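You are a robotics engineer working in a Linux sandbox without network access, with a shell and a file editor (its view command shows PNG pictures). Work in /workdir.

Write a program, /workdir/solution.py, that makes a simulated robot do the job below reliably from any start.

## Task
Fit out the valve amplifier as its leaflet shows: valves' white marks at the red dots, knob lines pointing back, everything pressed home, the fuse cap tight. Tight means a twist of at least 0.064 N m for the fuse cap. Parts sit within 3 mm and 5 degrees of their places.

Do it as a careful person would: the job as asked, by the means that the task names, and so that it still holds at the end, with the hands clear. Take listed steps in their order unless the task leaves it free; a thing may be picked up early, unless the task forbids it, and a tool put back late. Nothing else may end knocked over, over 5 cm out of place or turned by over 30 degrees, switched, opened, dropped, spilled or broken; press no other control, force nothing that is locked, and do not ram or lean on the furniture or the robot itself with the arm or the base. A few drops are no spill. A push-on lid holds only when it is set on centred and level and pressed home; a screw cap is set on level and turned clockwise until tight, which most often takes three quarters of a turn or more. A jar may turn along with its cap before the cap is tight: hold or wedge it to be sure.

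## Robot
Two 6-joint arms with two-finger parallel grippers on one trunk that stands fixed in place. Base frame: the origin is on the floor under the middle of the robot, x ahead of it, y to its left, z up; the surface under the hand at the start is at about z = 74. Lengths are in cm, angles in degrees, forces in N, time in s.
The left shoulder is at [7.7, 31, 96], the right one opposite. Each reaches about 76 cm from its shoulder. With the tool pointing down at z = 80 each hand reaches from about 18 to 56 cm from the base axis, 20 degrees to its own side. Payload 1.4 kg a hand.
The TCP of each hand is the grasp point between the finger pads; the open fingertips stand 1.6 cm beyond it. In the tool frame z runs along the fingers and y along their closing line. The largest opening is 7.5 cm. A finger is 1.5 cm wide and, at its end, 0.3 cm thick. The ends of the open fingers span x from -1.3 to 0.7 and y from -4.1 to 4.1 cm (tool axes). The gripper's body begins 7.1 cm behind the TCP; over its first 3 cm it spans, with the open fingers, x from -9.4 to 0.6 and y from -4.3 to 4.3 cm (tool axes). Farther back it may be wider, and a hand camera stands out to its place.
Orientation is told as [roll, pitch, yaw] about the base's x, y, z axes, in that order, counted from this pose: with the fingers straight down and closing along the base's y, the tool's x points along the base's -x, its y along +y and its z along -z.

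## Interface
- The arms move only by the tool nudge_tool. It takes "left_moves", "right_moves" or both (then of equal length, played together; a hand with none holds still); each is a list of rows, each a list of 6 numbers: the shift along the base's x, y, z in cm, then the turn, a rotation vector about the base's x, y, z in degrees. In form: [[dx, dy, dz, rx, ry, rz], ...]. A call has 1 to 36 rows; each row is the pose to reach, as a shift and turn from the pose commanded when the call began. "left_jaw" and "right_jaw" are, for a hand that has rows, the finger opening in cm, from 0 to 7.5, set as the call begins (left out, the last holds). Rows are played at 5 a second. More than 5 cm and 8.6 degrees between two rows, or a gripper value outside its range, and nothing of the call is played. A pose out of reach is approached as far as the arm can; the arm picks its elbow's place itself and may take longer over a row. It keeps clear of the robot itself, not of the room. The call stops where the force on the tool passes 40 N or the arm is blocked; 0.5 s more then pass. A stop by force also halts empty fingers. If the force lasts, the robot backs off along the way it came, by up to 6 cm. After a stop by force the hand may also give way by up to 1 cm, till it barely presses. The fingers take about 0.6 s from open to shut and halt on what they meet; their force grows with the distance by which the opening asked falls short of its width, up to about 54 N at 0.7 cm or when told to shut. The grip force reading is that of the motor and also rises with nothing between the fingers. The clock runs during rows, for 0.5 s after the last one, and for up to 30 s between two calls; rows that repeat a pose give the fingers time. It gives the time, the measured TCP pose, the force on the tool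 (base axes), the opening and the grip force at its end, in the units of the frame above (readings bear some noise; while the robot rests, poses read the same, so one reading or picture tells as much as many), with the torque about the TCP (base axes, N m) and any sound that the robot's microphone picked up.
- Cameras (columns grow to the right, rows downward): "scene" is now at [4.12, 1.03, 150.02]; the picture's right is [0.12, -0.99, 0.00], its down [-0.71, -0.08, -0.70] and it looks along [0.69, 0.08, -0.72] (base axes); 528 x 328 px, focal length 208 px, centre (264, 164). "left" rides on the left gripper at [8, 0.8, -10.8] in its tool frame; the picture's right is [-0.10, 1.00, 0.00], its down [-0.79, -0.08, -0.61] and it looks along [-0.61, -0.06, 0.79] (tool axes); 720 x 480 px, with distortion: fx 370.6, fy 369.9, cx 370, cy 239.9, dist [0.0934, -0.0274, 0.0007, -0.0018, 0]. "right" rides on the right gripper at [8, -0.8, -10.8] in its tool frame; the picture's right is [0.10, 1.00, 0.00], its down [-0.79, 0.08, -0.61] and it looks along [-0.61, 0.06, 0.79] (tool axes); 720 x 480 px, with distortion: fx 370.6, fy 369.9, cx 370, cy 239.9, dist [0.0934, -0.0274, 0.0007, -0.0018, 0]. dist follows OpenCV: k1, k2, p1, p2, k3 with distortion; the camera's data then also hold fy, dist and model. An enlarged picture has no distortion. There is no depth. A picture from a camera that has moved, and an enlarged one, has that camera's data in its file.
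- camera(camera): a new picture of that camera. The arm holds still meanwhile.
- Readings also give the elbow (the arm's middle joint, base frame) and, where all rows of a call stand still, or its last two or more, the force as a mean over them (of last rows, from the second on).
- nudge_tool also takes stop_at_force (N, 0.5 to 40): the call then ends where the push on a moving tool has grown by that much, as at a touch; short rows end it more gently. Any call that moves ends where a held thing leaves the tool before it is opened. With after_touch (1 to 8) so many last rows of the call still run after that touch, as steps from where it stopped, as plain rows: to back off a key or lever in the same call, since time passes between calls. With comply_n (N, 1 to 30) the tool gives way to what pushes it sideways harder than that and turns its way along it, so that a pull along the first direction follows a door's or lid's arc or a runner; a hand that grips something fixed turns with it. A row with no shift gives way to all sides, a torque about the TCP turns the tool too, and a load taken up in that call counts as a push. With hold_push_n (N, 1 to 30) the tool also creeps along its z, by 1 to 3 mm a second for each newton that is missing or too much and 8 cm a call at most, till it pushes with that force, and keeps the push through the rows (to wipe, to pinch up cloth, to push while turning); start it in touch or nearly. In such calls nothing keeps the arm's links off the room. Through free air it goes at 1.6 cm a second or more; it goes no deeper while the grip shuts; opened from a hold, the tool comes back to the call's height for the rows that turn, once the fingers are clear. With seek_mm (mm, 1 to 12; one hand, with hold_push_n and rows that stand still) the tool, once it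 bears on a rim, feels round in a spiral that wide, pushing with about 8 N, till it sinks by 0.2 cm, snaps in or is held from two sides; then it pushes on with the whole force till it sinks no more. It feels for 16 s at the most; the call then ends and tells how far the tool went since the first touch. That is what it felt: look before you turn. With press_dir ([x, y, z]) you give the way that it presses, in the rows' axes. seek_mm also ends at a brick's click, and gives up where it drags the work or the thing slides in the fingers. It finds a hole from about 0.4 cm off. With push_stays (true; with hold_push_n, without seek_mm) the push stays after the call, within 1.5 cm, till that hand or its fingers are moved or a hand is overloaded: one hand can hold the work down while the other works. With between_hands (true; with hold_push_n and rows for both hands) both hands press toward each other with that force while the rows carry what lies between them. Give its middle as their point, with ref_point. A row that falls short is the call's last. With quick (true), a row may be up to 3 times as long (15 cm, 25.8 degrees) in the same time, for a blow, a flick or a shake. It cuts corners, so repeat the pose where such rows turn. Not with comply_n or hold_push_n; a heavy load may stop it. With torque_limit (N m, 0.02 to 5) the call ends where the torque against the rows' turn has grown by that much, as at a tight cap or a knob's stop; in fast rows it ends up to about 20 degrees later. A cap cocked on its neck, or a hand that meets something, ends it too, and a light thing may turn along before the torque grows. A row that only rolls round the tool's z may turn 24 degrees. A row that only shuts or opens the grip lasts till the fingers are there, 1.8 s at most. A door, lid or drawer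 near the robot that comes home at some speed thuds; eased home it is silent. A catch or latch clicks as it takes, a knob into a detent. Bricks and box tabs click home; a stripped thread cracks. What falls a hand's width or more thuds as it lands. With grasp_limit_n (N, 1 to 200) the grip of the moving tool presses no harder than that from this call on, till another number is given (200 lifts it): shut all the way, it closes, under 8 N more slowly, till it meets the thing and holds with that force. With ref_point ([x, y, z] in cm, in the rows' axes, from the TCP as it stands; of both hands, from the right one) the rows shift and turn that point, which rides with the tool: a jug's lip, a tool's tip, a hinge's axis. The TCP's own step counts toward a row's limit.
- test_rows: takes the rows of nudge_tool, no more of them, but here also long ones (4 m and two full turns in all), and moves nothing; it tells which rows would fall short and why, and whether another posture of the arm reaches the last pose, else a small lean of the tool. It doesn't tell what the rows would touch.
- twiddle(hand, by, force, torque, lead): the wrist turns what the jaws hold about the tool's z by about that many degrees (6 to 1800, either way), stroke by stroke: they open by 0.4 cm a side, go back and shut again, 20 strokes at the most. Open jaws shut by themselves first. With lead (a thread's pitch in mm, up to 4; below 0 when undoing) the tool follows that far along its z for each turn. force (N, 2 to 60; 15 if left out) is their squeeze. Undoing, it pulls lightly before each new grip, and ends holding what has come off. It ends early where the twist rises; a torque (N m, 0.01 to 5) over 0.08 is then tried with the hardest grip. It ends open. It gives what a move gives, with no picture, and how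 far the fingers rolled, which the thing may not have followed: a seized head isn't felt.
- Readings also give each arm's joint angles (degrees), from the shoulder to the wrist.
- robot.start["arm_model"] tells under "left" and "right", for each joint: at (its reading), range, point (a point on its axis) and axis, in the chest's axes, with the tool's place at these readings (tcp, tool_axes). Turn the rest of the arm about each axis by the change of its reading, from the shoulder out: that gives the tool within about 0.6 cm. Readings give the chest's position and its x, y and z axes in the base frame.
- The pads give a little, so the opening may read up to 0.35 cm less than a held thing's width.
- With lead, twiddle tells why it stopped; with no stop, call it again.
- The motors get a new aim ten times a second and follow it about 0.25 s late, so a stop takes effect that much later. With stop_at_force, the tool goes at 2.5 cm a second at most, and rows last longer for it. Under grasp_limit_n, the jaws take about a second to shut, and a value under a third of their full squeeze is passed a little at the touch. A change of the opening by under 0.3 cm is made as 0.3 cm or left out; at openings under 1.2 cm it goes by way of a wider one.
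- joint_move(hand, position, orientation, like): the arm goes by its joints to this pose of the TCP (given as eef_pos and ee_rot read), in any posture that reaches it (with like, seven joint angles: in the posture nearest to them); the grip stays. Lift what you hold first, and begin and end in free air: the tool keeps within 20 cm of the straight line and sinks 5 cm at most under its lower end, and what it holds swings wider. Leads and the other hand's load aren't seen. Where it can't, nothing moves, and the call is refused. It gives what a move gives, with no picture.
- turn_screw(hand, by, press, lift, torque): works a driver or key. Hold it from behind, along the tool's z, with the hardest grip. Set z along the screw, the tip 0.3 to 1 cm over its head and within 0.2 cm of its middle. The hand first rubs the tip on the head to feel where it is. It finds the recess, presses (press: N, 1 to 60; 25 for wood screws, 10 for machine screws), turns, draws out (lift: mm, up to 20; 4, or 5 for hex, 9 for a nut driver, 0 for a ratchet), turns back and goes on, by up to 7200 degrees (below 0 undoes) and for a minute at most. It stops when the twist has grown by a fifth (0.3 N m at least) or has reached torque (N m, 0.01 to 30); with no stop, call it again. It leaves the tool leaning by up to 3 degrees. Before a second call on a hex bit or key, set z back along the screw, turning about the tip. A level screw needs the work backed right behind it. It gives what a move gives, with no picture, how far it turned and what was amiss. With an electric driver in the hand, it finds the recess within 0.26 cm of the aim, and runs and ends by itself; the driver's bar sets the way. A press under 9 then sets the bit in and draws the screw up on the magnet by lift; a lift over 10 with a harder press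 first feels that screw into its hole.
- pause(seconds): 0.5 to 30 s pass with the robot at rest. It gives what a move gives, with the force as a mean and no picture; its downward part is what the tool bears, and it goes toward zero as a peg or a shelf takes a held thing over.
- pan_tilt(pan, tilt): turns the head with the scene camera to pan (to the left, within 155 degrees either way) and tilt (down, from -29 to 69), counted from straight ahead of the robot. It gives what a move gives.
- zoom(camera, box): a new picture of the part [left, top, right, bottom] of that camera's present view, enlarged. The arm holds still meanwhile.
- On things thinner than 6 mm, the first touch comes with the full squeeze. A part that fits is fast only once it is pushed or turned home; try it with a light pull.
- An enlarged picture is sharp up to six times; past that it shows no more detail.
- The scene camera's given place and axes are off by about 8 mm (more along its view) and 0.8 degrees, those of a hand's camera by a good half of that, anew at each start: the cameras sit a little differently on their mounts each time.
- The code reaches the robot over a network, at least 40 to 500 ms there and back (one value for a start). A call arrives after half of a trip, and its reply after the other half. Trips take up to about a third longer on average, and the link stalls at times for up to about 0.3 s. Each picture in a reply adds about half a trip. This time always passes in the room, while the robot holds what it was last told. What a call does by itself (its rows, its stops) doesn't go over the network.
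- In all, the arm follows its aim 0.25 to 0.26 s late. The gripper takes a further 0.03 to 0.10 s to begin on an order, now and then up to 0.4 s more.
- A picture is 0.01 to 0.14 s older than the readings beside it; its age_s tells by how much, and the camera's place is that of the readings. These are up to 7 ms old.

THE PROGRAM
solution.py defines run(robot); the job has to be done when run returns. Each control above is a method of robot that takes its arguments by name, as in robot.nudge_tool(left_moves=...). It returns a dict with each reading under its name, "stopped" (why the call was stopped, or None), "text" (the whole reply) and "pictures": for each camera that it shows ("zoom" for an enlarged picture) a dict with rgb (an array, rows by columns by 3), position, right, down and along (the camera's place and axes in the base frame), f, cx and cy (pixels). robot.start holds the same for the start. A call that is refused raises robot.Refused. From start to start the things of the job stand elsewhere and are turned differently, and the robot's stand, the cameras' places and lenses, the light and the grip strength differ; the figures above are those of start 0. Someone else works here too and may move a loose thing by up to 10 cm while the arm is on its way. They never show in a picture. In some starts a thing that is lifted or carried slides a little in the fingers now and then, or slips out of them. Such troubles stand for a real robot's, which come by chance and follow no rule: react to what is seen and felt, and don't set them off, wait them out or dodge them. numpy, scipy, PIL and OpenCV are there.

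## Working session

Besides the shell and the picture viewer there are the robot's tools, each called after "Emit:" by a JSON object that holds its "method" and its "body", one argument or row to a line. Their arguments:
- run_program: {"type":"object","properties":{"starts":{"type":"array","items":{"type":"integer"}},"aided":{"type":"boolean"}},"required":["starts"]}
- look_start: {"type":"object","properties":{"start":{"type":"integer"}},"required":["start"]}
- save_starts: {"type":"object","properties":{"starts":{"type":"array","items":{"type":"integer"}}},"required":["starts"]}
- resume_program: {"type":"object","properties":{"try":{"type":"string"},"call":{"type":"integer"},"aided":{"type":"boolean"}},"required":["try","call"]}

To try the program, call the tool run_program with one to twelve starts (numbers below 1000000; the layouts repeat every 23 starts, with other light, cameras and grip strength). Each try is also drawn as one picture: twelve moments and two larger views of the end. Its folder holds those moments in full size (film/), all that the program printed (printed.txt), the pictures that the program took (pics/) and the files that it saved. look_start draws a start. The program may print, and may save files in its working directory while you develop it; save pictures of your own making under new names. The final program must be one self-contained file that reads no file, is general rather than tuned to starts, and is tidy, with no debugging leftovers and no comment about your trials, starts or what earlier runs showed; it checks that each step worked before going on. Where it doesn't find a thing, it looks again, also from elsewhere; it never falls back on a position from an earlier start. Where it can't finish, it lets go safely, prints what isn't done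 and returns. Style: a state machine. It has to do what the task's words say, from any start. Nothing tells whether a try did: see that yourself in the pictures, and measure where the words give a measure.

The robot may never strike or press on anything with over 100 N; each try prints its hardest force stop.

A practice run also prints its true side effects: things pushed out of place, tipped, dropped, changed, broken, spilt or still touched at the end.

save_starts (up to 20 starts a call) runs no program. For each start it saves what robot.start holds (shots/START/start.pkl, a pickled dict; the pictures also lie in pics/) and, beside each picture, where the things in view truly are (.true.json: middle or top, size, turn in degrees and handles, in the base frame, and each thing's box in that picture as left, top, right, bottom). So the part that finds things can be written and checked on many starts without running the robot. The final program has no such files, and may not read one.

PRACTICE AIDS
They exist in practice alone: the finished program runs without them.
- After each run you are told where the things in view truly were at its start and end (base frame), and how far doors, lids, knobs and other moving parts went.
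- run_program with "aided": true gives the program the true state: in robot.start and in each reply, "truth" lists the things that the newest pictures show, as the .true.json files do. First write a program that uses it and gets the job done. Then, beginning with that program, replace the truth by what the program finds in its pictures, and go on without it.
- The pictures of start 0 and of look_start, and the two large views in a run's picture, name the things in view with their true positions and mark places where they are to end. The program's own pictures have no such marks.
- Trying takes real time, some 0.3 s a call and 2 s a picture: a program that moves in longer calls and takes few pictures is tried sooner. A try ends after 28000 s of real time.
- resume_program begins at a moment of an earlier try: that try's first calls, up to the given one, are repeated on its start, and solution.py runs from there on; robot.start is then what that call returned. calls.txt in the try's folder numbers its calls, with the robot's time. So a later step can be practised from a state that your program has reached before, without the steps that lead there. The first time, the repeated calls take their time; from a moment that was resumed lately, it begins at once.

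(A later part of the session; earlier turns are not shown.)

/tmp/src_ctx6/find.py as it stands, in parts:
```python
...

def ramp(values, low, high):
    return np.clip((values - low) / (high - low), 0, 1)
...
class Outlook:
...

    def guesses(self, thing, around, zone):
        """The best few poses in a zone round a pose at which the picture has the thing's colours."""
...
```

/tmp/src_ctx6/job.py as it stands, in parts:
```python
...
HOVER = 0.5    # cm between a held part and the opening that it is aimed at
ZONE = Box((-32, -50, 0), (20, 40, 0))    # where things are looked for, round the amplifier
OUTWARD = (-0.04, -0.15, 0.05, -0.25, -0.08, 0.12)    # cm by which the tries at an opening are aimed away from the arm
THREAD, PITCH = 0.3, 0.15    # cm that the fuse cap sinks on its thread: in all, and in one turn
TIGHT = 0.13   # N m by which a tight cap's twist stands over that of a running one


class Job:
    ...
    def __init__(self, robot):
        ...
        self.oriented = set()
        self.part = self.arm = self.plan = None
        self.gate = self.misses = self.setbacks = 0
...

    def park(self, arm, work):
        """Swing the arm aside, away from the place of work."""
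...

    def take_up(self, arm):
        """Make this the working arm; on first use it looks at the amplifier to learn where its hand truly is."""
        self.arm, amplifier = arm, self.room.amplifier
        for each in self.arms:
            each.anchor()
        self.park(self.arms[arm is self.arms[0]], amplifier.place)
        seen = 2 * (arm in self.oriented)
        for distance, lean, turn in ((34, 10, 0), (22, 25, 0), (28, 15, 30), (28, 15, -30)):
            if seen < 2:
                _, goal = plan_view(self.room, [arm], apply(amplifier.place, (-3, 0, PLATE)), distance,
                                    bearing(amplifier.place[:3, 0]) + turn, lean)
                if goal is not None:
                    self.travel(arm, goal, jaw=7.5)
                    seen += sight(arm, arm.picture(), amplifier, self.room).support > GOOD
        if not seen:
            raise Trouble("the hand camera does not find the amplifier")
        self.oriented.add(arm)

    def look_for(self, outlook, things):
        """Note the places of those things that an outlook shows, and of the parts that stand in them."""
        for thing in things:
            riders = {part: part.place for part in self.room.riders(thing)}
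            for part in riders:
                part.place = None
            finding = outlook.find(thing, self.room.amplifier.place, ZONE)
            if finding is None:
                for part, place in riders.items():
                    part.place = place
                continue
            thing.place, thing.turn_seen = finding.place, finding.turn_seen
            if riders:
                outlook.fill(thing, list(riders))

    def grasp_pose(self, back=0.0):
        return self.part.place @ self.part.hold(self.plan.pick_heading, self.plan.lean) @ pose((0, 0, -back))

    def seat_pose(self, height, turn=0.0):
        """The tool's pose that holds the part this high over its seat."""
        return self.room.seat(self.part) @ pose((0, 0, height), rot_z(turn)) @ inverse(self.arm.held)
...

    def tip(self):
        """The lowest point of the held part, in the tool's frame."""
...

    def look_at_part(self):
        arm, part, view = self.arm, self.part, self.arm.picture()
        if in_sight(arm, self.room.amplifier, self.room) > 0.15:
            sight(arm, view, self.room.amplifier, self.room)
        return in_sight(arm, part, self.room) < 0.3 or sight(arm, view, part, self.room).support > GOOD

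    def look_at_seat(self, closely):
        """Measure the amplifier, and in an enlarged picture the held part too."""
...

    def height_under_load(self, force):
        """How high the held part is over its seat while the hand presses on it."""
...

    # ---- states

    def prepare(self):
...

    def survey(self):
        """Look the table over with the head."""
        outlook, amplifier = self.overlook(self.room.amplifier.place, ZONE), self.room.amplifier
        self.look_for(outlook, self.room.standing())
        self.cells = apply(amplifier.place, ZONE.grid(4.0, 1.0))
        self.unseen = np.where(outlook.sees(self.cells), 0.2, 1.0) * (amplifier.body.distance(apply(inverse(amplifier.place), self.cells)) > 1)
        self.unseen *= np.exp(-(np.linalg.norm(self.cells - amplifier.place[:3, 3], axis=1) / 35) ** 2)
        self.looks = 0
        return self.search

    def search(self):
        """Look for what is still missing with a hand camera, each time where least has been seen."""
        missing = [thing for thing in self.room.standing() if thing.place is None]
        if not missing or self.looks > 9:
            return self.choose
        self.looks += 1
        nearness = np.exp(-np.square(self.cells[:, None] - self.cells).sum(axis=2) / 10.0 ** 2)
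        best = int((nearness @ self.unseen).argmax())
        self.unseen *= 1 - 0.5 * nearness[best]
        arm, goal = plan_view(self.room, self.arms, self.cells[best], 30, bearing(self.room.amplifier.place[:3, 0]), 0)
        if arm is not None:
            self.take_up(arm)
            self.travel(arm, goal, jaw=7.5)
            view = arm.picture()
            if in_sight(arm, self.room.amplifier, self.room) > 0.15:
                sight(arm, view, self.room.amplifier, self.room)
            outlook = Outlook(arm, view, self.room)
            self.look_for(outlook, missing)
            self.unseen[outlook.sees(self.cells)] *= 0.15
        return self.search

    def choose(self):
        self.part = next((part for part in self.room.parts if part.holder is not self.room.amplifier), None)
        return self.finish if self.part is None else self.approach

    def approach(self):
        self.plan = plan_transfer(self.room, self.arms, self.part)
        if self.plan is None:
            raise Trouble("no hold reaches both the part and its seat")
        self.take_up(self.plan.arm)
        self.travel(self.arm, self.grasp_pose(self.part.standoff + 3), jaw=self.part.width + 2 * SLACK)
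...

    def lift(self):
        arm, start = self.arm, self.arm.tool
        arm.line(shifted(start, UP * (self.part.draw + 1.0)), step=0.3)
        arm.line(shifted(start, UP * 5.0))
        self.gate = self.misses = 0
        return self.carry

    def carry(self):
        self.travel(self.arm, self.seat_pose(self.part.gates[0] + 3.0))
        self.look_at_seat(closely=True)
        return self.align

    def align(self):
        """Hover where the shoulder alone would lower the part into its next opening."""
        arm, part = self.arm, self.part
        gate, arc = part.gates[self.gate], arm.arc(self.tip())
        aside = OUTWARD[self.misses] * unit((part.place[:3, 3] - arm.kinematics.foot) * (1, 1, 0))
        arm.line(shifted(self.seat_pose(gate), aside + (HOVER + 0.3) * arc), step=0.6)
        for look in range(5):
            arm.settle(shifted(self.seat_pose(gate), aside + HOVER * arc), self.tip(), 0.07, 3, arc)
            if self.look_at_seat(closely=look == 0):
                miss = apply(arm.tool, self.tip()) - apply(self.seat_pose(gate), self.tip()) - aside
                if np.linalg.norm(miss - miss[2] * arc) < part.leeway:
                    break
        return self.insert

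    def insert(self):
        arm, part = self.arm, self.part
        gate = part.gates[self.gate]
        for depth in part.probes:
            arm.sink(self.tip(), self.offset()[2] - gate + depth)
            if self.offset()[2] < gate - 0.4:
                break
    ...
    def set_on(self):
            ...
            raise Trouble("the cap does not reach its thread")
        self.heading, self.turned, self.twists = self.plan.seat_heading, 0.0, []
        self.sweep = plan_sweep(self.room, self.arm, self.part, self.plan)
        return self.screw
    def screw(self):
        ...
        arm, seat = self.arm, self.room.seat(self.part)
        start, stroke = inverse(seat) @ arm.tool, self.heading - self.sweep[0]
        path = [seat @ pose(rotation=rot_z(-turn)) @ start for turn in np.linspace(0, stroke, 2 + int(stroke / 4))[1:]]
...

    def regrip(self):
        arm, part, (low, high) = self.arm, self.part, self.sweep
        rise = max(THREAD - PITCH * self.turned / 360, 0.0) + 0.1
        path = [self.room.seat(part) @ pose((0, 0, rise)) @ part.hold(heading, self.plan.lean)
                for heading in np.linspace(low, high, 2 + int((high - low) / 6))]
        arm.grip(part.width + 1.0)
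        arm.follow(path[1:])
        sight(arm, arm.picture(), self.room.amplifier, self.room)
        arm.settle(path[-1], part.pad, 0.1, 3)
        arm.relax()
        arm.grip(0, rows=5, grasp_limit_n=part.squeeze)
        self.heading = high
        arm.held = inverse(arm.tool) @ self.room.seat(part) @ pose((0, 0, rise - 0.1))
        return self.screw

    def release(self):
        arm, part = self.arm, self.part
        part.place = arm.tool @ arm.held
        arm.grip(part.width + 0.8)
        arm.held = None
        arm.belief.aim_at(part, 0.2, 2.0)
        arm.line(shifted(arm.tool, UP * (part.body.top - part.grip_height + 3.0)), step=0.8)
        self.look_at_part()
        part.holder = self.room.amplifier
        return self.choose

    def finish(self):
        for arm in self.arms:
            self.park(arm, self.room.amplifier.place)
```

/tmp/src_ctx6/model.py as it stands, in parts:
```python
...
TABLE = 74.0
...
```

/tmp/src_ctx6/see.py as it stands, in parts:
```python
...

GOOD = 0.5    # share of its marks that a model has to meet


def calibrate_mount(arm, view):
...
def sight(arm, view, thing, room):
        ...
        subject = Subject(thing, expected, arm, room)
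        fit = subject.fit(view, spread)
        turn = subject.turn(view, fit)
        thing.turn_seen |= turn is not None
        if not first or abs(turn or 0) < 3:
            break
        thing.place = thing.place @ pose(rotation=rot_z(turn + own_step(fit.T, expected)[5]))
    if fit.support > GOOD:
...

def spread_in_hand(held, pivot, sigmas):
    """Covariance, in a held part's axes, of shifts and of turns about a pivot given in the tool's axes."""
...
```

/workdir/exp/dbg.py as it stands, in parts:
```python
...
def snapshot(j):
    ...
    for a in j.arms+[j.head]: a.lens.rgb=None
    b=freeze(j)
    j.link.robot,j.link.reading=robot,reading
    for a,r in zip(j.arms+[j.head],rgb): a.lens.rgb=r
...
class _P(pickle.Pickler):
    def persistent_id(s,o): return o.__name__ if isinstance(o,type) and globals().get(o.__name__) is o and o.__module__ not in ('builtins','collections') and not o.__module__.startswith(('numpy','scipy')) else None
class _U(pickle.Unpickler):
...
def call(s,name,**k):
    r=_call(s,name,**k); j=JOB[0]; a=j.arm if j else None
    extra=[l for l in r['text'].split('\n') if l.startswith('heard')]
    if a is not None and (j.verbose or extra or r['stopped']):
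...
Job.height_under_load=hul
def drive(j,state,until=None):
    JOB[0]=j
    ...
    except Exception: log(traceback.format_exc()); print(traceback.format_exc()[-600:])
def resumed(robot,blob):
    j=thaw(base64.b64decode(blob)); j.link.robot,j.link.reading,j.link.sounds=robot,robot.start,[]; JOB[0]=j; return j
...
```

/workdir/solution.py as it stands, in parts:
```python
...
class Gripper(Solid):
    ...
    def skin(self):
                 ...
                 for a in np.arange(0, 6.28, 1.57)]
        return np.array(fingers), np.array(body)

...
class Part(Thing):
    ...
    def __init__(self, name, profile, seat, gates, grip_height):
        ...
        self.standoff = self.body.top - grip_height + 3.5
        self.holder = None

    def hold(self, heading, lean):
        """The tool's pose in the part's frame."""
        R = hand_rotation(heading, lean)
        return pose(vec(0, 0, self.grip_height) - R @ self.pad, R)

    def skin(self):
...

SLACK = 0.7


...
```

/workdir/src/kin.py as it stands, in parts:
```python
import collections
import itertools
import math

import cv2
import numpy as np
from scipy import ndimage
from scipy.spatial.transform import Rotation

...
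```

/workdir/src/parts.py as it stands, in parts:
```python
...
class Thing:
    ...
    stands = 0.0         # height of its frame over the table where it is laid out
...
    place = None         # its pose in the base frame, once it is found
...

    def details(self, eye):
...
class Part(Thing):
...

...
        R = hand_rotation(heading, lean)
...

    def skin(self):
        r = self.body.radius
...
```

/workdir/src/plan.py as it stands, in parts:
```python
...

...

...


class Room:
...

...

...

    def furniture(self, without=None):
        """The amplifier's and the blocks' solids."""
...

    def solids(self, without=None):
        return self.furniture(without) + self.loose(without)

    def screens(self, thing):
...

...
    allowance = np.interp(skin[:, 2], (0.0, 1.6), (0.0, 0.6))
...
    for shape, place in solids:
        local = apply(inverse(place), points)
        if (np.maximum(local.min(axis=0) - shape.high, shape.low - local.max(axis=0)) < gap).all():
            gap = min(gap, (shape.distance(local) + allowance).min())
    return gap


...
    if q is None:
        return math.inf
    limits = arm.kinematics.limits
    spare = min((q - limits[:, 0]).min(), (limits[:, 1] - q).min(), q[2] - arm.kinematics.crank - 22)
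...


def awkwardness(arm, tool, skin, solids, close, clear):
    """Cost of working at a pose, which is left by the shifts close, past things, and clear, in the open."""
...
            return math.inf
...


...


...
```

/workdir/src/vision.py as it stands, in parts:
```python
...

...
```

```bash
cd /workdir && cp -r src /tmp/src_ctx6 && python3 - <<'EOF'
s=open('src/plan.py').read()
head=s[:s.index('def clearance(')]
head=head.replace('''    def solids(self, without=None):
        return self.furniture(without) + self.loose(without) + [(ROBOT_PLATE, np.eye(4))]
''','''    def solids(self, without=None):
        return self.furniture(without) + self.loose(without)
''').replace('''    def furniture(self, without=None):''','''    def missing(self):
        return [thing for thing in self.standing() if thing.place is None]

    def forget(self, thing):
        """Have a thing looked for anew; for a part that stands in a block, that block."""
        thing = thing.holder or thing
        thing.former = thing.former if thing.place is None else thing.place[:3, 3]
        for each in [thing] + self.riders(thing):
            each.place, each.turn_seen = None, False

    def furniture(self, without=None):''').replace('''SLACK = 0.7
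''','''SLACK = 1.4      # cm by which the jaws are opened wider than the part that they go for
SHALLOW = 0.6    # cm by which the fingers reach less far down a part that is only moved aside
APRON = Box((-30, -20, 0), (-13, 21, 0))    # where parts may be put aside, in front of the amplifier

# How a part is held and where it goes: onto its seat or, with a spot, to that pose on the table.
Plan = collections.namedtuple("Plan", "cost arm lean pick_heading seat_heading spot", defaults=[None])
''')
body='''def clearance(arm, q, skin, solids):
    """Least gap round the hand in a posture; the fingertips may come closer than the rest."""
    points = apply(arm.belief.tool(q), skin)
    allowance = np.interp(skin[:, 2], (0.0, 1.6), (0.0, 0.6))
    gap = min((points[:, 2] - TABLE + 1.5 * allowance).min(),
              ROBOT_PLATE.distance(apply(arm.kinematics.frames(q)[2], skin)).min() - 0.2)
    for shape, place in solids:
        local = apply(inverse(place), points)
        if (np.maximum(local.min(axis=0) - shape.high, shape.low - local.max(axis=0)) < gap).all():
            gap = min(gap, (shape.distance(local) + allowance).min())
    return gap


def strain(arm, q):
    """How awkward a posture is for the arm: 0 when easy, infinite when it cannot be taken."""
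    if q is None:
        return math.inf
    limits = arm.kinematics.limits
    spare = min((q - limits[:, 0]).min(), (limits[:, 1] - q).min(), q[2] - arm.kinematics.crank - 22)
    return math.inf if spare < 4 else 12 / spare + (abs(q[4] - 90) / 50) ** 2


def awkwardness(arm, tool, skin, solids, close, clear):
    """Cost of working at a pose, which is left by the shifts close, past things, and clear, in the open."""
    cost, gap = 0.0, math.inf
    for k, shift in enumerate([0, *close, *clear]):
        q = arm.belief.joints_for(shifted(tool, shift))
        cost = max(cost, strain(arm, q))
        if cost < math.inf and k <= len(close):
            gap = min(gap, clearance(arm, q, skin, solids))
        if cost == math.inf or gap < 0.1:
            return math.inf
    return cost + 3 * max(0.0, 1.3 - gap) ** 2 / gap ** 0.5


def cheapest(plans):
    return min((plan for plan in plans if plan is not None and plan.cost < math.inf), key=lambda plan: plan.cost, default=None)


class Planner:
    """Finds the arm and the hold that take a part from where it stands to its seat."""

    def __init__(self, room, arms, part):
        self.room, self.arms, self.part = room, arms, part
        self.solids, self.wide = room.solids(without=part), Gripper(part.width + SLACK).skin()
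        snug, seat = Gripper(part.width + 0.7).skin(), room.seat(part)
        self.seatings = sorted((Plan(awkwardness(arm, seat @ part.hold(turn, lean), snug, self.solids, [2.5 * UP],
                                                 [(part.gates[0] + 4) * UP]) + (turn / 70) ** 2 + ((lean - 25) / 20) ** 2,
                                     arm, lean, turn, turn)
                                for arm in arms for lean in part.leans for turn in part.turns), key=lambda plan: plan.cost)

    def best(self):
        direct = self.direct()
        if self.part.holder is not None or direct is not None and direct.cost < 5:
            return direct
        return cheapest([direct, self.by_way_of_spot()])

    def picking(self, arm, tool):
        back = -tool[:3, 2]
        return awkwardness(arm, tool, self.wide, self.solids, (3 * UP, 3 * back, 7 * back), (8 * UP, 11 * back))

    def direct(self):
        """A round part may be taken from any side; one with a stripe only from the side that its seat asks for."""
        part, best, tried = self.part, None, set()
        for plan in self.seatings:
            if plan.cost >= (best.cost if best else math.inf):
                break
            if part.badge or (plan.arm, plan.lean) not in tried:
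                tried.add((plan.arm, plan.lean))
                for heading in [plan.seat_heading] if part.badge else range(-180, 180, 15):
                    cost = plan.cost + self.picking(plan.arm, part.place @ part.hold(heading, plan.lean))
                    best = cheapest([best, plan._replace(cost=cost, pick_heading=heading)])
        return best

    def by_way_of_spot(self):
        """Take the part by its top however that can be done, and stand it where it can be taken for its seat."""
        part, seating = self.part, cheapest(self.seatings)

        def by_top(arm, lean, heading, place):
            tool = place @ part.hold(heading, lean, SHALLOW)
            cost = awkwardness(arm, tool, self.wide, self.solids, [-k * tool[:3, 2] for k in (2, 4, 7)], ())
            return Plan(cost + (lean / 50) ** 2, arm, lean, heading, heading, place)

        first = cheapest(by_top(arm, lean, heading, part.place) for arm in self.arms
                         for lean in range(-40, 51, 5) for heading in range(-180, 180, 10))
        if first is None or seating is None:
            return None
        first = cheapest(by_top(first.arm, first.lean + lean, first.pick_heading + turn, part.place)
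                         for lean in (-2.5, 0, 2.5) for turn in (-6, -3, 0, 3, 6))
        points = [point for point in apply(self.room.amplifier.place, APRON.grid(4.0, 0.0))
                  if all(shape.distance(apply(inverse(at), point + UP)) > 6 for shape, at in self.solids)]
        plans = []
        for point, yaw in itertools.product(points, range(0, 360, 20)):
            plan = by_top(first.arm, first.lean, first.pick_heading, pose(point, rot_z(yaw)))
            if plan.cost < 3:
                again = self.picking(seating.arm, plan.spot @ part.hold(seating.seat_heading, seating.lean))
                plans.append(plan._replace(cost=first.cost + plan.cost + again + seating.cost))
        return cheapest(plans)


def plan_sweep(room, arm, part, plan):
    """The range of headings through which the hand can turn the part on its seat."""
    solids, skin = room.solids(without=part), Gripper(part.width + 1.0).skin()

    def limit(step):
        heading = plan.seat_heading
        while abs(heading - plan.seat_heading) < 60:
            q = arm.belief.joints_for(room.seat(part) @ part.hold(heading + step, plan.lean))
            if strain(arm, q) > 3 or clearance(arm, q, skin, solids) < 0.9:
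                break
            heading += step
        return heading

    return limit(-5), limit(5)


def plan_view(room, arms, point, distance, facing, lean_wanted):
    """An arm and a pose from which its camera sees the point in the free half of its picture."""
    solids, skin, options = room.solids(), Gripper(7.5).skin(), []
    for arm in arms:
        for heading in range(-180, 180, 15):
            for lean in range(lean_wanted - 40, lean_wanted + 31, 10):
                R = hand_rotation(facing + heading, lean)
                eye = point - distance * R @ arm.mount[:3, :3] @ unit(vec(0, -0.3, 1))
                tool = pose(eye - R @ arm.mount[:3, 3], R)
                q = arm.belief.joints_for(tool)
                cost = strain(arm, q) + (heading / 45) ** 2 + ((lean - lean_wanted) / 18) ** 2
                if cost < math.inf:
                    options.append((cost, len(options), arm, q, tool, eye))
    for _, _, arm, q, tool, eye in sorted(options):
        screened = hidden(point[None], eye, [(ROBOT_PLATE, np.eye(4), 1.0)])[0]
        if not screened and clearance(arm, q, skin, solids) > 2.5:
            return arm, tool
    return None, None


def plan_route(arm, goal, skin, solids):
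    """Postures that lead the hand to the goal with room to spare: straight there, or up and over."""
    first, last = arm.joints, arm.belief.joints_for(goal)
    if last is None:
        return None
    ends = [(arm.belief.tool(q)[:3, 3], clearance(arm, q, skin, solids)) for q in (first, last)]
    least = min(0.3, ends[0][1] - 0.2, ends[1][1] - 0.2)

    def shortfall(start, end):
        worst = 0.0
        for share in np.linspace(0, 1, 3 + int(np.abs(end - start).max() / 2.5))[1:]:
            q = start + share * (end - start)
            here, gap = arm.belief.tool(q)[:3, 3], clearance(arm, q, skin, solids)
            if gap < least:
                return math.inf
            worst = max(worst, min([3.0] + [min(room - 0.15, 1.0) + 0.15 * np.linalg.norm(here - at) for at, room in ends]) - gap)
        return worst

    def exits(q):
        """Ways from a posture up into the open, each with its length."""
        T, found = arm.belief.tool(q), [(0.0, [q])]
        inward = unit((arm.kinematics.foot - T[:3, 3]) * (1, 1, 0))
        for top, back in itertools.product((89, 95, 101, 107), (0, 6, 13, -7)):
            rise = top - T[2, 3]
            way = [arm.belief.joints_for(shifted(T, UP * rise * share + inward * back * share ** 2)) for share in (0.33, 0.67, 1.0)]
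            if rise > 0 and all(step is not None and arm.allows(step) for step in way):
                found.append((rise + abs(back), [q] + way))
        return found

    known, best = {}, (math.inf, None)

    def leg(way):
        if id(way) not in known:
            known[id(way)] = max((shortfall(a, b) for a, b in zip(way, way[1:])), default=0.0)
        return known[id(way)]

    options = [(a + b, out, back) for (a, out), (b, back) in itertools.product(exits(first), exits(last))]
    for _, out, back in sorted(options, key=lambda option: option[0]):
        worst = max(leg(out), leg(back))
        if worst < best[0]:
            worst = max(worst, shortfall(out[-1], back[-1]))
        if worst < best[0]:
            best = worst, out[1:] + back[::-1]
        if worst <= 0:
            break
    return best[1]
'''
open('src/plan.py','w').write(head+body)

s=open('src/vision.py').read()
s=s.replace("return np.array(fingers), np.array(body)","return np.array(fingers + body)")
open('src/vision.py','w').write(s)

s=open('src/kin.py').read()
s=s.replace("import itertools\nimport math\nimport numpy as np\nimport cv2\nfrom scipy import ndimage, optimize\n","import collections\nimport itertools\nimport math\n\nimport cv2\nimport numpy as np\nfrom scipy import ndimage\n")
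open('src/kin.py','w').write(s)

s=open('src/parts.py').read()
s=s.replace('''    place = None         # its pose in the base frame, once it is found
''','''    holder = None        # the block in which it stands, or the amplifier once it is fitted
    place = None         # its pose in the base frame, once it is found
    former = None        # the point at which it stood before it went missing
    likeness = 0.0       # how well the head last saw its colours at its place
''').replace('''        self.holder = None

    def hold(self, heading, lean):
        """The tool's pose in the part's frame."""
        R = hand_rotation(heading, lean)
        return pose(vec(0, 0, self.grip_height) - R @ self.pad, R)
''','''
    def hold(self, heading, lean, back=0.0):
        """The tool's pose in the part's frame, drawn back along the fingers by so much."""
        R = hand_rotation(heading, lean)
        return pose(vec(0, 0, self.grip_height) - R @ (self.pad + back * UP), R)
''')
open('src/parts.py','w').write(s)

s=open('tools/plans.py').read()
s=s.replace("pl=plan_transfer(j.room,j.arms,p); out.append(p.name[:3]+(' NONE' if pl is None else ' %s%d/%d/%d c%.1f'%(pl.arm.side[0],pl.lean,pl.pick_heading,pl.seat_heading,pl.cost)))",
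"t1=time.time(); pl=Planner(j.room,j.arms,p).best(); out.append(p.name[:3]+(' NONE' if pl is None else ' %s%d/%d/%d c%.1f'%(pl.arm.side[0],pl.lean,pl.pick_heading,pl.seat_heading,pl.cost)+('' if pl.spot is None else ' SPOT %s %.0f (%.0fs)'%(pl.spot[:2,3],bearing(pl.spot[:3,0]),time.time()-t1))))")
open('tools/plans.py','w').write(s)
EOF
grep -n "optimize" src/*.py; sed -i '1s/$/\nfrom scipy import optimize/' tools/lib.py; python3 tools/plans.py 10 11 13 14 18 21 0 5
```

```text
10 rec l35/-10/-10 c1.1 | out l30/-20/-20 c1.1 | out l40/0/0 c2.3 | dri l35/-50/-50 c2.2 | shi l25/-15/0 c0.7 | fus l25/-15/-10 c2.0 | fus l35/-15/-20 c2.1 | sma l35/10/10 c2.5 | lar l-27/-120/-120 c3.4 SPOT [40.83 15.49] 0 (6s) 14s
11 rec r20/10/10 c0.7 | out r15/0/0 c1.3 | out r20/50/50 c1.2 | dri r20/-50/-50 c9.0 | shi r35/15/0 c1.5 | fus r25/0/0 c2.1 | fus r35/60/-10 c1.4 | sma r30/30/30 c2.7 | lar r30/0/0 c1.5 8s
13 rec l30/-20/-20 c0.7 | out l25/-20/-20 c1.2 | out l35/-10/-10 c1.3 | dri l30/-50/-50 c1.9 | shi l25/30/0 c0.7 | fus l25/-30/-10 c2.0 | fus l35/0/-20 c1.8 | sma l35/10/10 c2.3 | lar l-5/27/27 c2.4 SPOT [38.   12.66] -20 (8s) 16s
14 rec r20/10/10 c0.7 | out r20/-10/-10 c1.0 | out r25/50/50 c1.1 | dri r20/0/0 c1.0 | shi r30/45/0 c1.2 | fus r25/0/0 c2.2 | fus r35/105/-10 c1.4 | sma r35/10/10 c1.7 | lar r30/0/0 c1.8 8s
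18 rec l35/0/0 c1.2 | out l25/-10/-10 c0.8 | out l40/0/0 c1.9 | dri l30/-30/-30 c1.3 | shi l25/-30/0 c0.7 | fus l25/30/-10 c2.1 | fus l40/-75/-20 c4.1 | sma l35/10/10 c2.5 | lar l-25/-150/-150 c6.1 SPOT [38.   12.66] 20 (6s) 14s
21 rec r25/0/0 c0.5 | out r25/-10/-10 c0.8 | out r25/50/50 c1.1 | dri r20/-10/-10 c1.1 | shi r30/45/0 c1.5 | fus r30/0/0 c2.8 | fus r35/105/-10 c1.6 | sma r-10/-40/-40 c2.5 SPOT [38.12 -6.89] 0 (8s) | lar r30/0/0 c1.7 15s
0 rec r30/20/20 c0.8 | out r35/0/0 c1.6 | out r45/0/0 c3.0 | dri r50/10/10 c4.5 | shi l35/15/-10 c1.4 | fus l30/0/-20 c2.6 | fus l35/15/-20 c1.2 | sma r35/10/10 c1.5 | lar r35/10/10 c1.3 9s
5 rec r30/20/20 c0.9 | out r35/0/0 c1.5 | out r45/0/0 c3.2 | dri r50/10/10 c4.3 | shi l45/-30/-10 c2.4 | fus l30/0/-20 c2.5 | fuse cap unknown | sma r35/40/40 c1.6 | lar r35/10/10 c1.2 9s
```

```bash
cd /workdir && python3 - <<'EOF'
s=open('src/job.py').read()
def rep(a,b,n=1):
    global s
    assert s.count(a)>=1,a
    s=s.replace(a,b)
def between(a,b,new):
    global s
    i=s.index(a); k=s.index(b,i) if b else len(s); s=s[:i]+new+s[k:]
rep("ZONE = Box((-32, -50, 0), (20, 40, 0))    # where things are looked for, round the amplifier\n","")
rep("TIGHT = 0.13   # N m by which a tight cap's twist stands over that of a running one\n","TIGHT = 0.13   # N m by which a tight cap's twist stands over that of a running one\nPATIENCE = 7   # setbacks with one part after which the job is given up\n")
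between("        self.part = self.arm = self.plan = None","    def park(",'''        self.coverage = self.part = self.arm = self.plan = self.origin = self.sweep = None
        self.gate = self.misses = self.setbacks = 0
        self.turned, self.twists = 0.0, []

    def run(self):
        state = self.prepare
        for _ in range(3000):
            try:
                state = state()
            except (Trouble, self.link.robot.Refused) as trouble:
                print(f"{self.part.name if self.part else 'at the outset'}: {trouble}")
                self.setbacks += 1
                state = self.recover if self.setbacks <= PATIENCE + 3 else None
            if state is None:
                break
        left = [part.name for part in self.room.parts if part.holder is not self.room.amplifier]
        print("Not fitted: " + ", ".join(left) if left else "All parts are fitted.")

    # ---- moves and looks that the states share

    def travel(self, arm, goal, jaw=None):
        skin = Gripper(max(arm.opening, jaw or 0)).skin()
        carried = self.part if arm.held is not None else None
        if carried is not None:
            skin = np.r_[skin, apply(arm.held, carried.skin())]
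        route = plan_route(arm, goal, skin, self.room.solids(without=carried))
        if route is None:
            raise Trouble("there is no free way")
        arm.glide(route, rest=1, jaw=jaw)

''')
between("    def take_up(","    def look_for(",'''    def take_up(self, arm):
        """Make this the working arm; on first use it looks at the amplifier to learn where its hand truly is."""
        self.arm, amplifier = arm, self.room.amplifier
        for each in self.arms:
            each.anchor()
        self.park(self.arms[arm is self.arms[0]], amplifier.place)
        seen = 2 * (arm in self.oriented)
        for distance, lean, turn in ((34, 10, 0), (22, 25, 0), (28, 15, 30), (28, 15, -30)):
            if seen < 2:
                _, goal = plan_view(self.room, [arm], apply(amplifier.place, (-3, 0, PLATE)), distance, turn, lean)
                if goal is not None:
                    self.travel(arm, goal, jaw=7.5)
                    seen += sight(arm, arm.picture(), amplifier, self.room).support > GOOD
        if not seen:
            raise Trouble("the hand camera does not find the amplifier")
        self.oriented.add(arm)

    def go_and_view(self, arms, point, distance, turn, lean):
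        """Bring one of the arms' cameras to where it sees a point; tell whether one can."""
        arm, goal = plan_view(self.room, arms, point, distance, turn, lean)
        if arm is not None:
            self.take_up(arm)
            self.travel(arm, goal, jaw=7.5)
        return arm is not None

    def glance(self):
        """A picture of the working hand; the amplifier in it, if any, tells where the hand is."""
        view = self.arm.picture()
        if in_sight(self.arm, self.room.amplifier, self.room) > 0.15:
            sight(self.arm, view, self.room.amplifier, self.room)
        return view

''')
rep("outlook.find(thing, self.room.amplifier.place, ZONE)","outlook.find(thing, self.room.amplifier.place, ZONE)")
between("    def look_for(","    def seat_pose(",'''    def grasp_pose(self, back=0.0):
        plan = self.plan
        return self.part.place @ self.part.hold(plan.pick_heading, plan.lean, back + SHALLOW * (plan.spot is not None))

''')
between("    def look_at_part(","    def look_at_seat(",'''    def look_at_part(self):
        arm, part, view = self.arm, self.part, self.glance()
        if in_sight(arm, part, self.room) > 0.3 and sight(arm, view, part, self.room).support < GOOD:
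            raise Trouble("it is not where it was")

''')
between("    def survey(","    def lift(",'''    def survey(self):
        """Look the table over with the head; what has left its place is looked for anew."""
        room = self.room
        outlook = self.overlook(room.amplifier.place, ZONE)
        for thing in room.standing():
            if thing.place is not None and thing.likeness > 0.4 and outlook.likeness_in_place(thing) < 0.5 * thing.likeness:
                room.forget(thing)
        outlook.look_for(room.missing())
        for thing in room.standing():
            thing.likeness = 0.0 if thing.place is None else outlook.likeness_in_place(thing)
        self.coverage = Coverage(room)
        self.coverage.note(outlook)
        return self.search

    def search(self):
        """Look for what is still missing with a hand camera, each time where least has been seen."""
        if not self.room.missing() or self.coverage.looks > 9:
            return self.choose
        if self.go_and_view(self.arms, self.coverage.next_spot(), 30, 0, 0):
            outlook = Outlook(self.arm, self.glance(), self.room)
            outlook.look_for(self.room.missing())
            self.coverage.note(outlook)
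        return self.search

    def choose(self):
        """Take the leaflet's next part in hand, and settle the arm and the hold for it."""
        part = self.part = next(part for part in self.room.parts if part.holder is not self.room.amplifier)
        if part.place is None:
            raise Trouble("it is not to be found")
        if part.badge and not part.turn_seen:
            return self.inspect
        self.plan = Planner(self.room, self.arms, part).best()
        if self.plan is None:
            raise Trouble("no hold reaches both the part and its seat")
        known = self.plan.arm in self.oriented
        self.take_up(self.plan.arm)
        return self.approach if known else self.choose

    def inspect(self):
        """Look at the part from one side after another until its stripe shows."""
        part = self.part
        for turn in (30, -30, 70, -70, 0, 130, -130):
            if self.go_and_view(self.arms, apply(part.place, UP), 22, turn, 20):
                self.arm.belief.aim_at(part)
                sight(self.arm, self.glance(), part, self.room)
                self.arm.belief.aim_at(None)
                if part.turn_seen:
                    return self.choose
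        raise Trouble("its stripe is not to be seen")

    def approach(self):
        arm, part, planned = self.arm, self.part, self.part.place
        self.travel(arm, self.grasp_pose(part.standoff + 3), jaw=part.width + SLACK)
        arm.belief.aim_at(part)
        self.look_at_part()
        return self.choose if part.badge and abs(own_step(part.place, planned)[5]) > 10 else self.reach

    def reach(self):
        arm = self.arm
        for back, within in ((0.6 * self.part.standoff, 0.2), (0.0, 0.1)):
            arm.line(self.grasp_pose(back), step=0.8)
            arm.settle(self.grasp_pose(back), self.part.pad, within)
            self.look_at_part()
        arm.settle(self.grasp_pose(), self.part.pad, 0.1)
        return self.grasp

    def grasp(self):
        arm, part = self.arm, self.part
        arm.grip(0, rows=8, grasp_limit_n=part.squeeze)
        if not self.holding():
            raise Trouble("the fingers did not close on it")
        arm.belief.aim_at(None)
        self.origin = part.place @ pose(rotation=rot_z(self.plan.pick_heading - self.plan.seat_heading))
        arm.held = inverse(arm.tool) @ self.origin
        arm.held[1, 3] -= apply(arm.held, (0, 0, part.grip_height))[1]
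        return self.lift

''')
rep('''    def look_at_part(''','''    def holding(self):
        return -0.45 < self.arm.opening - self.part.width < 0.25

    def look_at_part(''')
between("    def lift(","    def align(",'''    def lift(self):
        arm, start = self.arm, self.arm.tool
        if self.plan.spot is not None:
            arm.line(start @ pose((0, 0, -7)), step=0.5)
            return self.set_aside
        arm.line(shifted(start, UP * (self.part.draw + 1.0)), step=0.3)
        arm.line(shifted(start, UP * 5.0))
        return self.carry

    def set_aside(self):
        """Stand the held part on its plan's spot, or else back where it came from."""
        arm, part = self.arm, self.part
        spot = self.origin if self.plan.spot is None else self.plan.spot
        self.travel(arm, shifted(spot @ inverse(arm.held), UP * (part.draw + 3.0)))
        self.look_at_held()
        self.glance()
        hover = shifted(spot @ inverse(arm.held), (part.draw + HOVER) * arm.arc(self.tip()))
        arm.line(hover, step=0.6)
        arm.settle(hover, self.tip(), 0.1)
        arm.sink(self.tip(), part.draw + HOVER + 0.2)
        arm.relax()
        self.let_go()
        part.place, part.likeness = pose(np.r_[part.place[:2, 3], spot[2, 3]], rot_z(bearing(part.place[:3, 0]))), 0.0
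        return self.survey if self.setbacks < PATIENCE else self.finish

    def carry(self):
        self.gate = self.misses = 0
        self.travel(self.arm, self.seat_pose(self.part.gates[0] + 3.0))
        self.look_at_seat(closely=True)
        return self.align

''')
between("    def look_at_seat(","    def height_under_load(",'''    def look_at_held(self):
        """Measure in an enlarged picture how the part sits in the hand."""
        arm, part = self.arm, self.part
        if not self.holding():
            raise Trouble("it is not in the hand")
        part.place = arm.tool @ arm.held
        close_up = arm.close_up(apply(part.place, [(0, 0, -part.hangs), (0, 0, min(part.body.top, 3.2))]), 1.5)
        return sight_held(arm, close_up, part, self.room).support > GOOD

    def look_at_seat(self, closely):
        """Measure the amplifier and, when looking closely, the held part too."""
        arm = self.arm
        self.part.place = arm.tool @ arm.held
        found = sight(arm, arm.picture(), self.room.amplifier, self.room).support > GOOD
        return (not closely or self.look_at_held()) and found

''')
rep('''    # ---- states
''','''    def let_go(self):
        """Open the fingers and take them up and off the part."""
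        arm, part = self.arm, self.part
        part.place = arm.tool @ arm.held
        arm.grip(part.width + 0.8)
        arm.held = self.sweep = None
        arm.line(shifted(arm.tool, UP * (part.body.top - part.grip_height + 3.0)), step=0.8)

    # ---- states
''')
rep("        self.heading, self.turned, self.twists = self.plan.seat_heading, 0.0, []\n","        self.turned, self.twists = 0.0, []\n")
rep("start, stroke = inverse(seat) @ arm.tool, self.heading - self.sweep[0]","start, stroke = inverse(seat) @ arm.tool, self.heading() - self.sweep[0]")
rep('''    def tip(self):''','''    def heading(self):
        """The hand's heading, counted from that of the part's seat."""
        return bearing((inverse(self.room.seat(self.part)) @ self.arm.tool)[:3, 1]) - 90

    def tip(self):''')
between("    def regrip(",None,'''    def regrip(self):
        arm, part, seat = self.arm, self.part, self.room.seat(self.part)
        rise = max(THREAD - PITCH * self.turned / 360, 0.0) + 0.1
        arm.grip(part.width + 1.0)
        low, high = self.heading(), self.sweep[1]
        path = [seat @ pose((0, 0, rise)) @ part.hold(heading, self.plan.lean)
                for heading in np.linspace(low, high, 2 + int(abs(high - low) / 6))]
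        arm.follow(path[1:])
        sight(arm, arm.picture(), self.room.amplifier, self.room)
        arm.settle(path[-1], part.pad, 0.1, 3)
        arm.relax()
        arm.grip(0, rows=5, grasp_limit_n=part.squeeze)
        if not self.holding():
            raise Trouble("the fingers did not close on it")
        arm.held = inverse(arm.tool) @ seat @ pose((0, 0, rise - 0.1))
        return self.screw

    def release(self):
        self.let_go()
        return self.check

    def check(self):
        """See, from another side if need be, that the part has stayed on its seat."""
        arm, part, seat = self.arm, self.part, self.room.seat(self.part)
        part.place = seat
        for turn in (None, 0, 40, -40):
            if turn is None or self.go_and_view([arm], apply(seat, UP), 20, turn, 25):
                fit, off = sight_seated(arm, self.glance(), part, self.room)
                if fit.support > GOOD:
                    part.holder, self.setbacks = self.room.amplifier, 0
                    return self.finish if part is self.room.parts[-1] else self.survey
        raise Trouble("it is not on its seat")

    def recover(self):
        """Get clear after a setback; then try again, with the part still in hand or by looking for it anew."""
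        arm, part, again = self.arm, self.part, self.setbacks < PATIENCE
        for each in self.arms:
            each.anchor()
            each.belief.aim_at(None)
        if self.sweep is not None:
            if again:
                return self.regrip
            self.let_go()
        elif arm is not None and arm.held is not None and self.holding():
            if np.linalg.norm(self.offset()[:2]) < 2:
                arm.line(shifted(arm.tool, UP * max(part.gates[0] + 3.0 - self.offset()[2], 0.0)), step=0.4)
            return self.carry if self.plan.spot is None and again and self.setbacks % 3 else self.set_aside
        elif part is not None and part.holder is not self.room.amplifier:
            if arm is not None and part.place is not None and np.linalg.norm(arm.tool[:3, 3] - part.place[:3, 3]) < part.standoff + part.body.top:
                arm.grip(max(arm.opening, part.width + SLACK))
                arm.line(arm.tool @ pose((0, 0, -part.standoff)), step=0.8)
            if arm is not None:
                arm.held = None
            self.room.forget(part)
        if not again:
            return self.finish
        return self.survey if self.room.amplifier.place is not None else self.find_amplifier

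    def finish(self):
        """Take the hands clear."""
        if self.room.amplifier.place is not None:
            for arm in self.arms:
                self.park(arm, self.room.amplifier.place)
''')
open('src/job.py','w').write(s)

s=open('src/plan.py').read()
rep('''def plan_view(room, arms, point, distance, facing, lean_wanted):
    """An arm and a pose from which its camera sees the point in the free half of its picture."""
    solids, skin, options = room.solids(), Gripper(7.5).skin(), []
''','''def plan_view(room, arms, point, distance, turn, lean_wanted):
    """An arm and a pose from which its camera sees the point in the free half of its picture."""
    solids, skin, options = room.solids(), Gripper(7.5).skin(), []
    facing = bearing(room.amplifier.place[:3, 0]) + turn
''')
rep("        thing = thing.holder or thing\n","        thing = thing.holder or thing\n        thing.likeness = 0.0\n")
open('src/plan.py','w').write(s)

s=open('src/find.py').read()
rep('''def ramp(''','''ZONE = Box((-32, -50, 0), (20, 40, 0))    # where things are looked for, round the amplifier


def ramp(''')
rep('''    def guesses(self''','''    def likeness_in_place(self, thing):
        return self.likeness(thing, thing.place[None, :3, 3], bearing(thing.place[:3, 0]))[0]

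    def guesses(self''')
s+='''
    def look_for(self, things):
        """Note the places of those things that are in view, and of the parts that stand in them."""
        for thing in things:
            finding = self.find(thing, self.room.amplifier.place, ZONE)
            if finding is not None:
                thing.place, thing.turn_seen = finding.place, finding.turn_seen
                if self.room.riders(thing):
                    self.fill(thing, self.room.riders(thing))


class Coverage:
    """How likely each spot of the table is to hold a missing thing."""

    def __init__(self, room):
        cells = ZONE.grid(4.0, 1.0)
        cells = cells[room.amplifier.body.distance(cells) > 1]
        self.cells, self.looks = apply(room.amplifier.place, cells), 0
        self.odds = np.exp(-(np.linalg.norm(cells, axis=1) / 35) ** 2)
        for thing in room.missing():
            if thing.former is not None:
                self.odds *= 1 + 9 * (np.linalg.norm((self.cells - thing.former)[:, :2], axis=1) < 12)

    def note(self, outlook):
        self.odds[outlook.sees(self.cells)] *= 0.2

    def next_spot(self):
        nearness = np.exp(-np.square(self.cells[:, None] - self.cells).sum(axis=2) / 10.0 ** 2)
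        best = int((nearness @ self.odds).argmax())
        self.odds *= 1 - 0.5 * nearness[best]
        self.looks += 1
        return self.cells[best]
'''
open('src/find.py','w').write(s)

s=open('src/see.py').read()
rep('''        fit = subject.fit(view, spread)
        turn = subject.turn(view, fit)
        thing.turn_seen |= turn is not None
''','''        fit = subject.fit(view, spread)
        if thing is not room.amplifier and np.linalg.norm(own_step(fit.T, expected)[:2]) > MOVED:
            fit.support = 0.0
        turn = subject.turn(view, fit)
        thing.turn_seen |= turn is not None
''')
rep("GOOD = 0.5    # share of its marks that a model has to meet\n","GOOD = 0.5     # share of its marks that a model has to meet\nMOVED = 1.6    # cm from its known place beyond which a thing counts as moved\n")
rep('''def spread_in_hand(''','''def sight_seated(arm, view, part, room):
    """Find a part on its seat: the fit, and its shift and turn from there."""
    expected = inverse(arm.camera) @ room.seat(part)
    subject = Subject(part, expected, arm, room)
    fit = subject.fit(view, variances(0.05, 0.05, 0.3, 0.5, 0.5, 4.0))
    return fit, own_step(fit.T, expected)


def spread_in_hand(''')
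open('src/see.py','w').write(s)
EOF
cat > src/main.py <<'EOF'
def run(robot):
    Job(robot).run()
EOF
python3 - <<'EOF'
s=open('/workdir/exp/dbg.py').read()
a=s.index('def drive('); b=s.index('def resumed(')
s=s[:a]+'''class Halt(BaseException): pass
STATES='prepare find_amplifier survey search choose inspect approach reach grasp lift set_aside carry align insert press lower set_on screw regrip release check recover finish'.split()+globals().get('MORE_STATES',[])
def _state(name):
    f=getattr(Job,name)
    def g(j):
        p=j.plan
        log(f"[{ncall()}] {name} {j.part and j.part.name} t={j.link.reading['time']:.0f} cpu={time.process_time():.0f}",(p.arm.side,p.lean,p.pick_heading,p.seat_heading,round(float(p.cost),1),None if p.spot is None else p.spot[:2,3]) if name=='approach' else '')
        keep(kind='state',name=name,part=j.part and j.part.name,n=ncall(),job=snapshot(j))
        if globals().get('UNTIL') and UNTIL(j,name): raise Halt()
        try: return f(j)
        except (Trouble,j.link.robot.Refused) as e: log('TROUBLE',name,j.part and j.part.name,repr(e)); raise
    g.__name__=name; setattr(Job,name,g)
for _n in STATES: _state(_n)
def drive(j,first=None):
    JOB[0]=j
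    if first: j.prepare=getattr(j,first)
    try: j.run()
    except Halt: pass
    except Exception: log(traceback.format_exc()); print(traceback.format_exc()[-600:])
_seated=sight_seated
def sight_seated(arm,view,part,room):
    snap=snapshot(JOB[0]); fit,off=_seated(arm,view,part,room)
    keep(kind='seated',name=part.name,ns=[view.n],side=arm.side,job=snap,reading={k:v for k,v in JOB[0].link.reading.items() if k!='pictures'},T=fit.T,support=fit.support,count=fit.count)
    log(f'  #{view.n} seated {part.name} {fit.support:.2f}/{fit.count} off={off}',tstr(truth_of(part))); return fit,off
'''+s[b:]
s=s.replace("    b=freeze(j)\n","    first=j.__dict__.pop('prepare',None); b=freeze(j)\n")
s=s.replace("if l.startswith('heard')]","if l.startswith('heard') or 'short' in l]")
open('/workdir/exp/dbg.py','w').write(s)
EOF
cat > exp/f1.py <<'EOF'
def run(robot):
    j=Job(robot); JOB[0]=j; drive(j)
EOF
cat > exp/r.py <<'EOF'
def run(robot):
    j=resumed(robot,BLOB)
    for p,f in zip(j.room.parts,parts_in_order()):
        k={a:getattr(p,a) for a in ('place','holder','turn_seen','former','likeness')}; p.__dict__.clear(); p.__dict__.update(f.__dict__); p.__dict__.update(k)
    drive(j,STATE)
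EOF
python3 - <<'EOF'
s=open('/workdir/exp/dbg.py').read()
s=s.replace("and o.__module__ not in ('builtins','collections')","and (o.__name__=='Plan' or o.__module__ not in ('builtins','collections'))")
open('/workdir/exp/dbg.py','w').write(s)
EOF
./b.sh exp/f1.py && python3 -m pyflakes solution.py 2>/dev/null | head
```

```text
(no output)
```

Emit:
{"method": "run_program", "body": {
  "starts": [41],
  "aided": true
}}

```text
start 41: the program ran to its end; ended at 470 s after 384 calls; force stops 0; side effects: none; picture: runs/032_start41/film.png
truly, at the start (base frame, cm): small driver valve middle [57.6, 20.0, 79.0], turned -29.0 degrees; black output valve middle [55.7, 27.0, 79.9], turned -44.0 degrees; black output valve middle [64.5, 22.0, 79.9], turned -114.0 degrees; red rectifier valve middle [62.6, 28.9, 79.6], turned -94.0 degrees; valve shield middle [38.0, 63.4, 78.8], turned -20.0 degrees; large knob middle [19.8, 38.2, 74.9], turned 6.0 degrees; small knob middle [46.0, 13.2, 74.9], turned -64.0 degrees; valve amplifier middle [36.8, 39.6, 79.7], turned -45.0 degrees; black key middle [10.0, 58.1, 75.3], turned -44.0 degrees; black key middle [18.4, 66.5, 75.3], turned -43.0 degrees; amplifier leaflet middle [64.9, 51.9, 87.3], turned -53.0 degrees; valve block middle [60.1, 24.5, 75.0], turned -74.0 degrees; white f key middle [8.3, 63.4, 74.8], turned -46.0 degrees
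truly, at the end (base frame, cm): glass fuse middle [19.3, 57.1, 76.0], turned -77.0 degrees; small driver valve middle [30.4, 45.7, 83.9], turned -45.0 degrees; black output valve middle [38.8, 37.3, 84.9], turned -45.0 degrees; black output valve middle [34.7, 41.3, 84.9], turned -45.0 degrees; red rectifier valve middle [42.9, 33.2, 84.6], turned -45.0 degrees; valve shield middle [30.4, 45.7, 84.0], turned -18.0 degrees; fuse cap middle [27.3, 52.6, 75.1], turned -44.0 degrees; large knob middle [19.8, 38.2, 74.9], turned 6.0 degrees; small knob middle [46.0, 13.2, 74.9], turned -64.0 degrees; black key middle [10.0, 58.1, 75.3], turned -44.0 degrees; white f key middle [8.3, 63.4, 74.8], turned -46.0 degrees; white high c key middle [4.5, 67.2, 74.8], turned -46.0 degrees; fuse block middle [19.3, 57.1, 74.8], turned -77.0 degrees; black key middle [18.4, 66.5, 75.3], turned -43.0 degrees; white d key middle [0.6, 71.1, 74.8], turned -47.0 degrees; white a key middle [-3.2, 74.9, 74.8], turned -47.0 degrees
fuse: it is not where it was
fuse: it is not where it was
fuse: it is not where it was
fuse: it is not where it was
fuse: it is not where it was
fuse: it is not where it was
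fuse: it is not where it was
Not fitted: fuse, fuse cap, small knob, large knob
```

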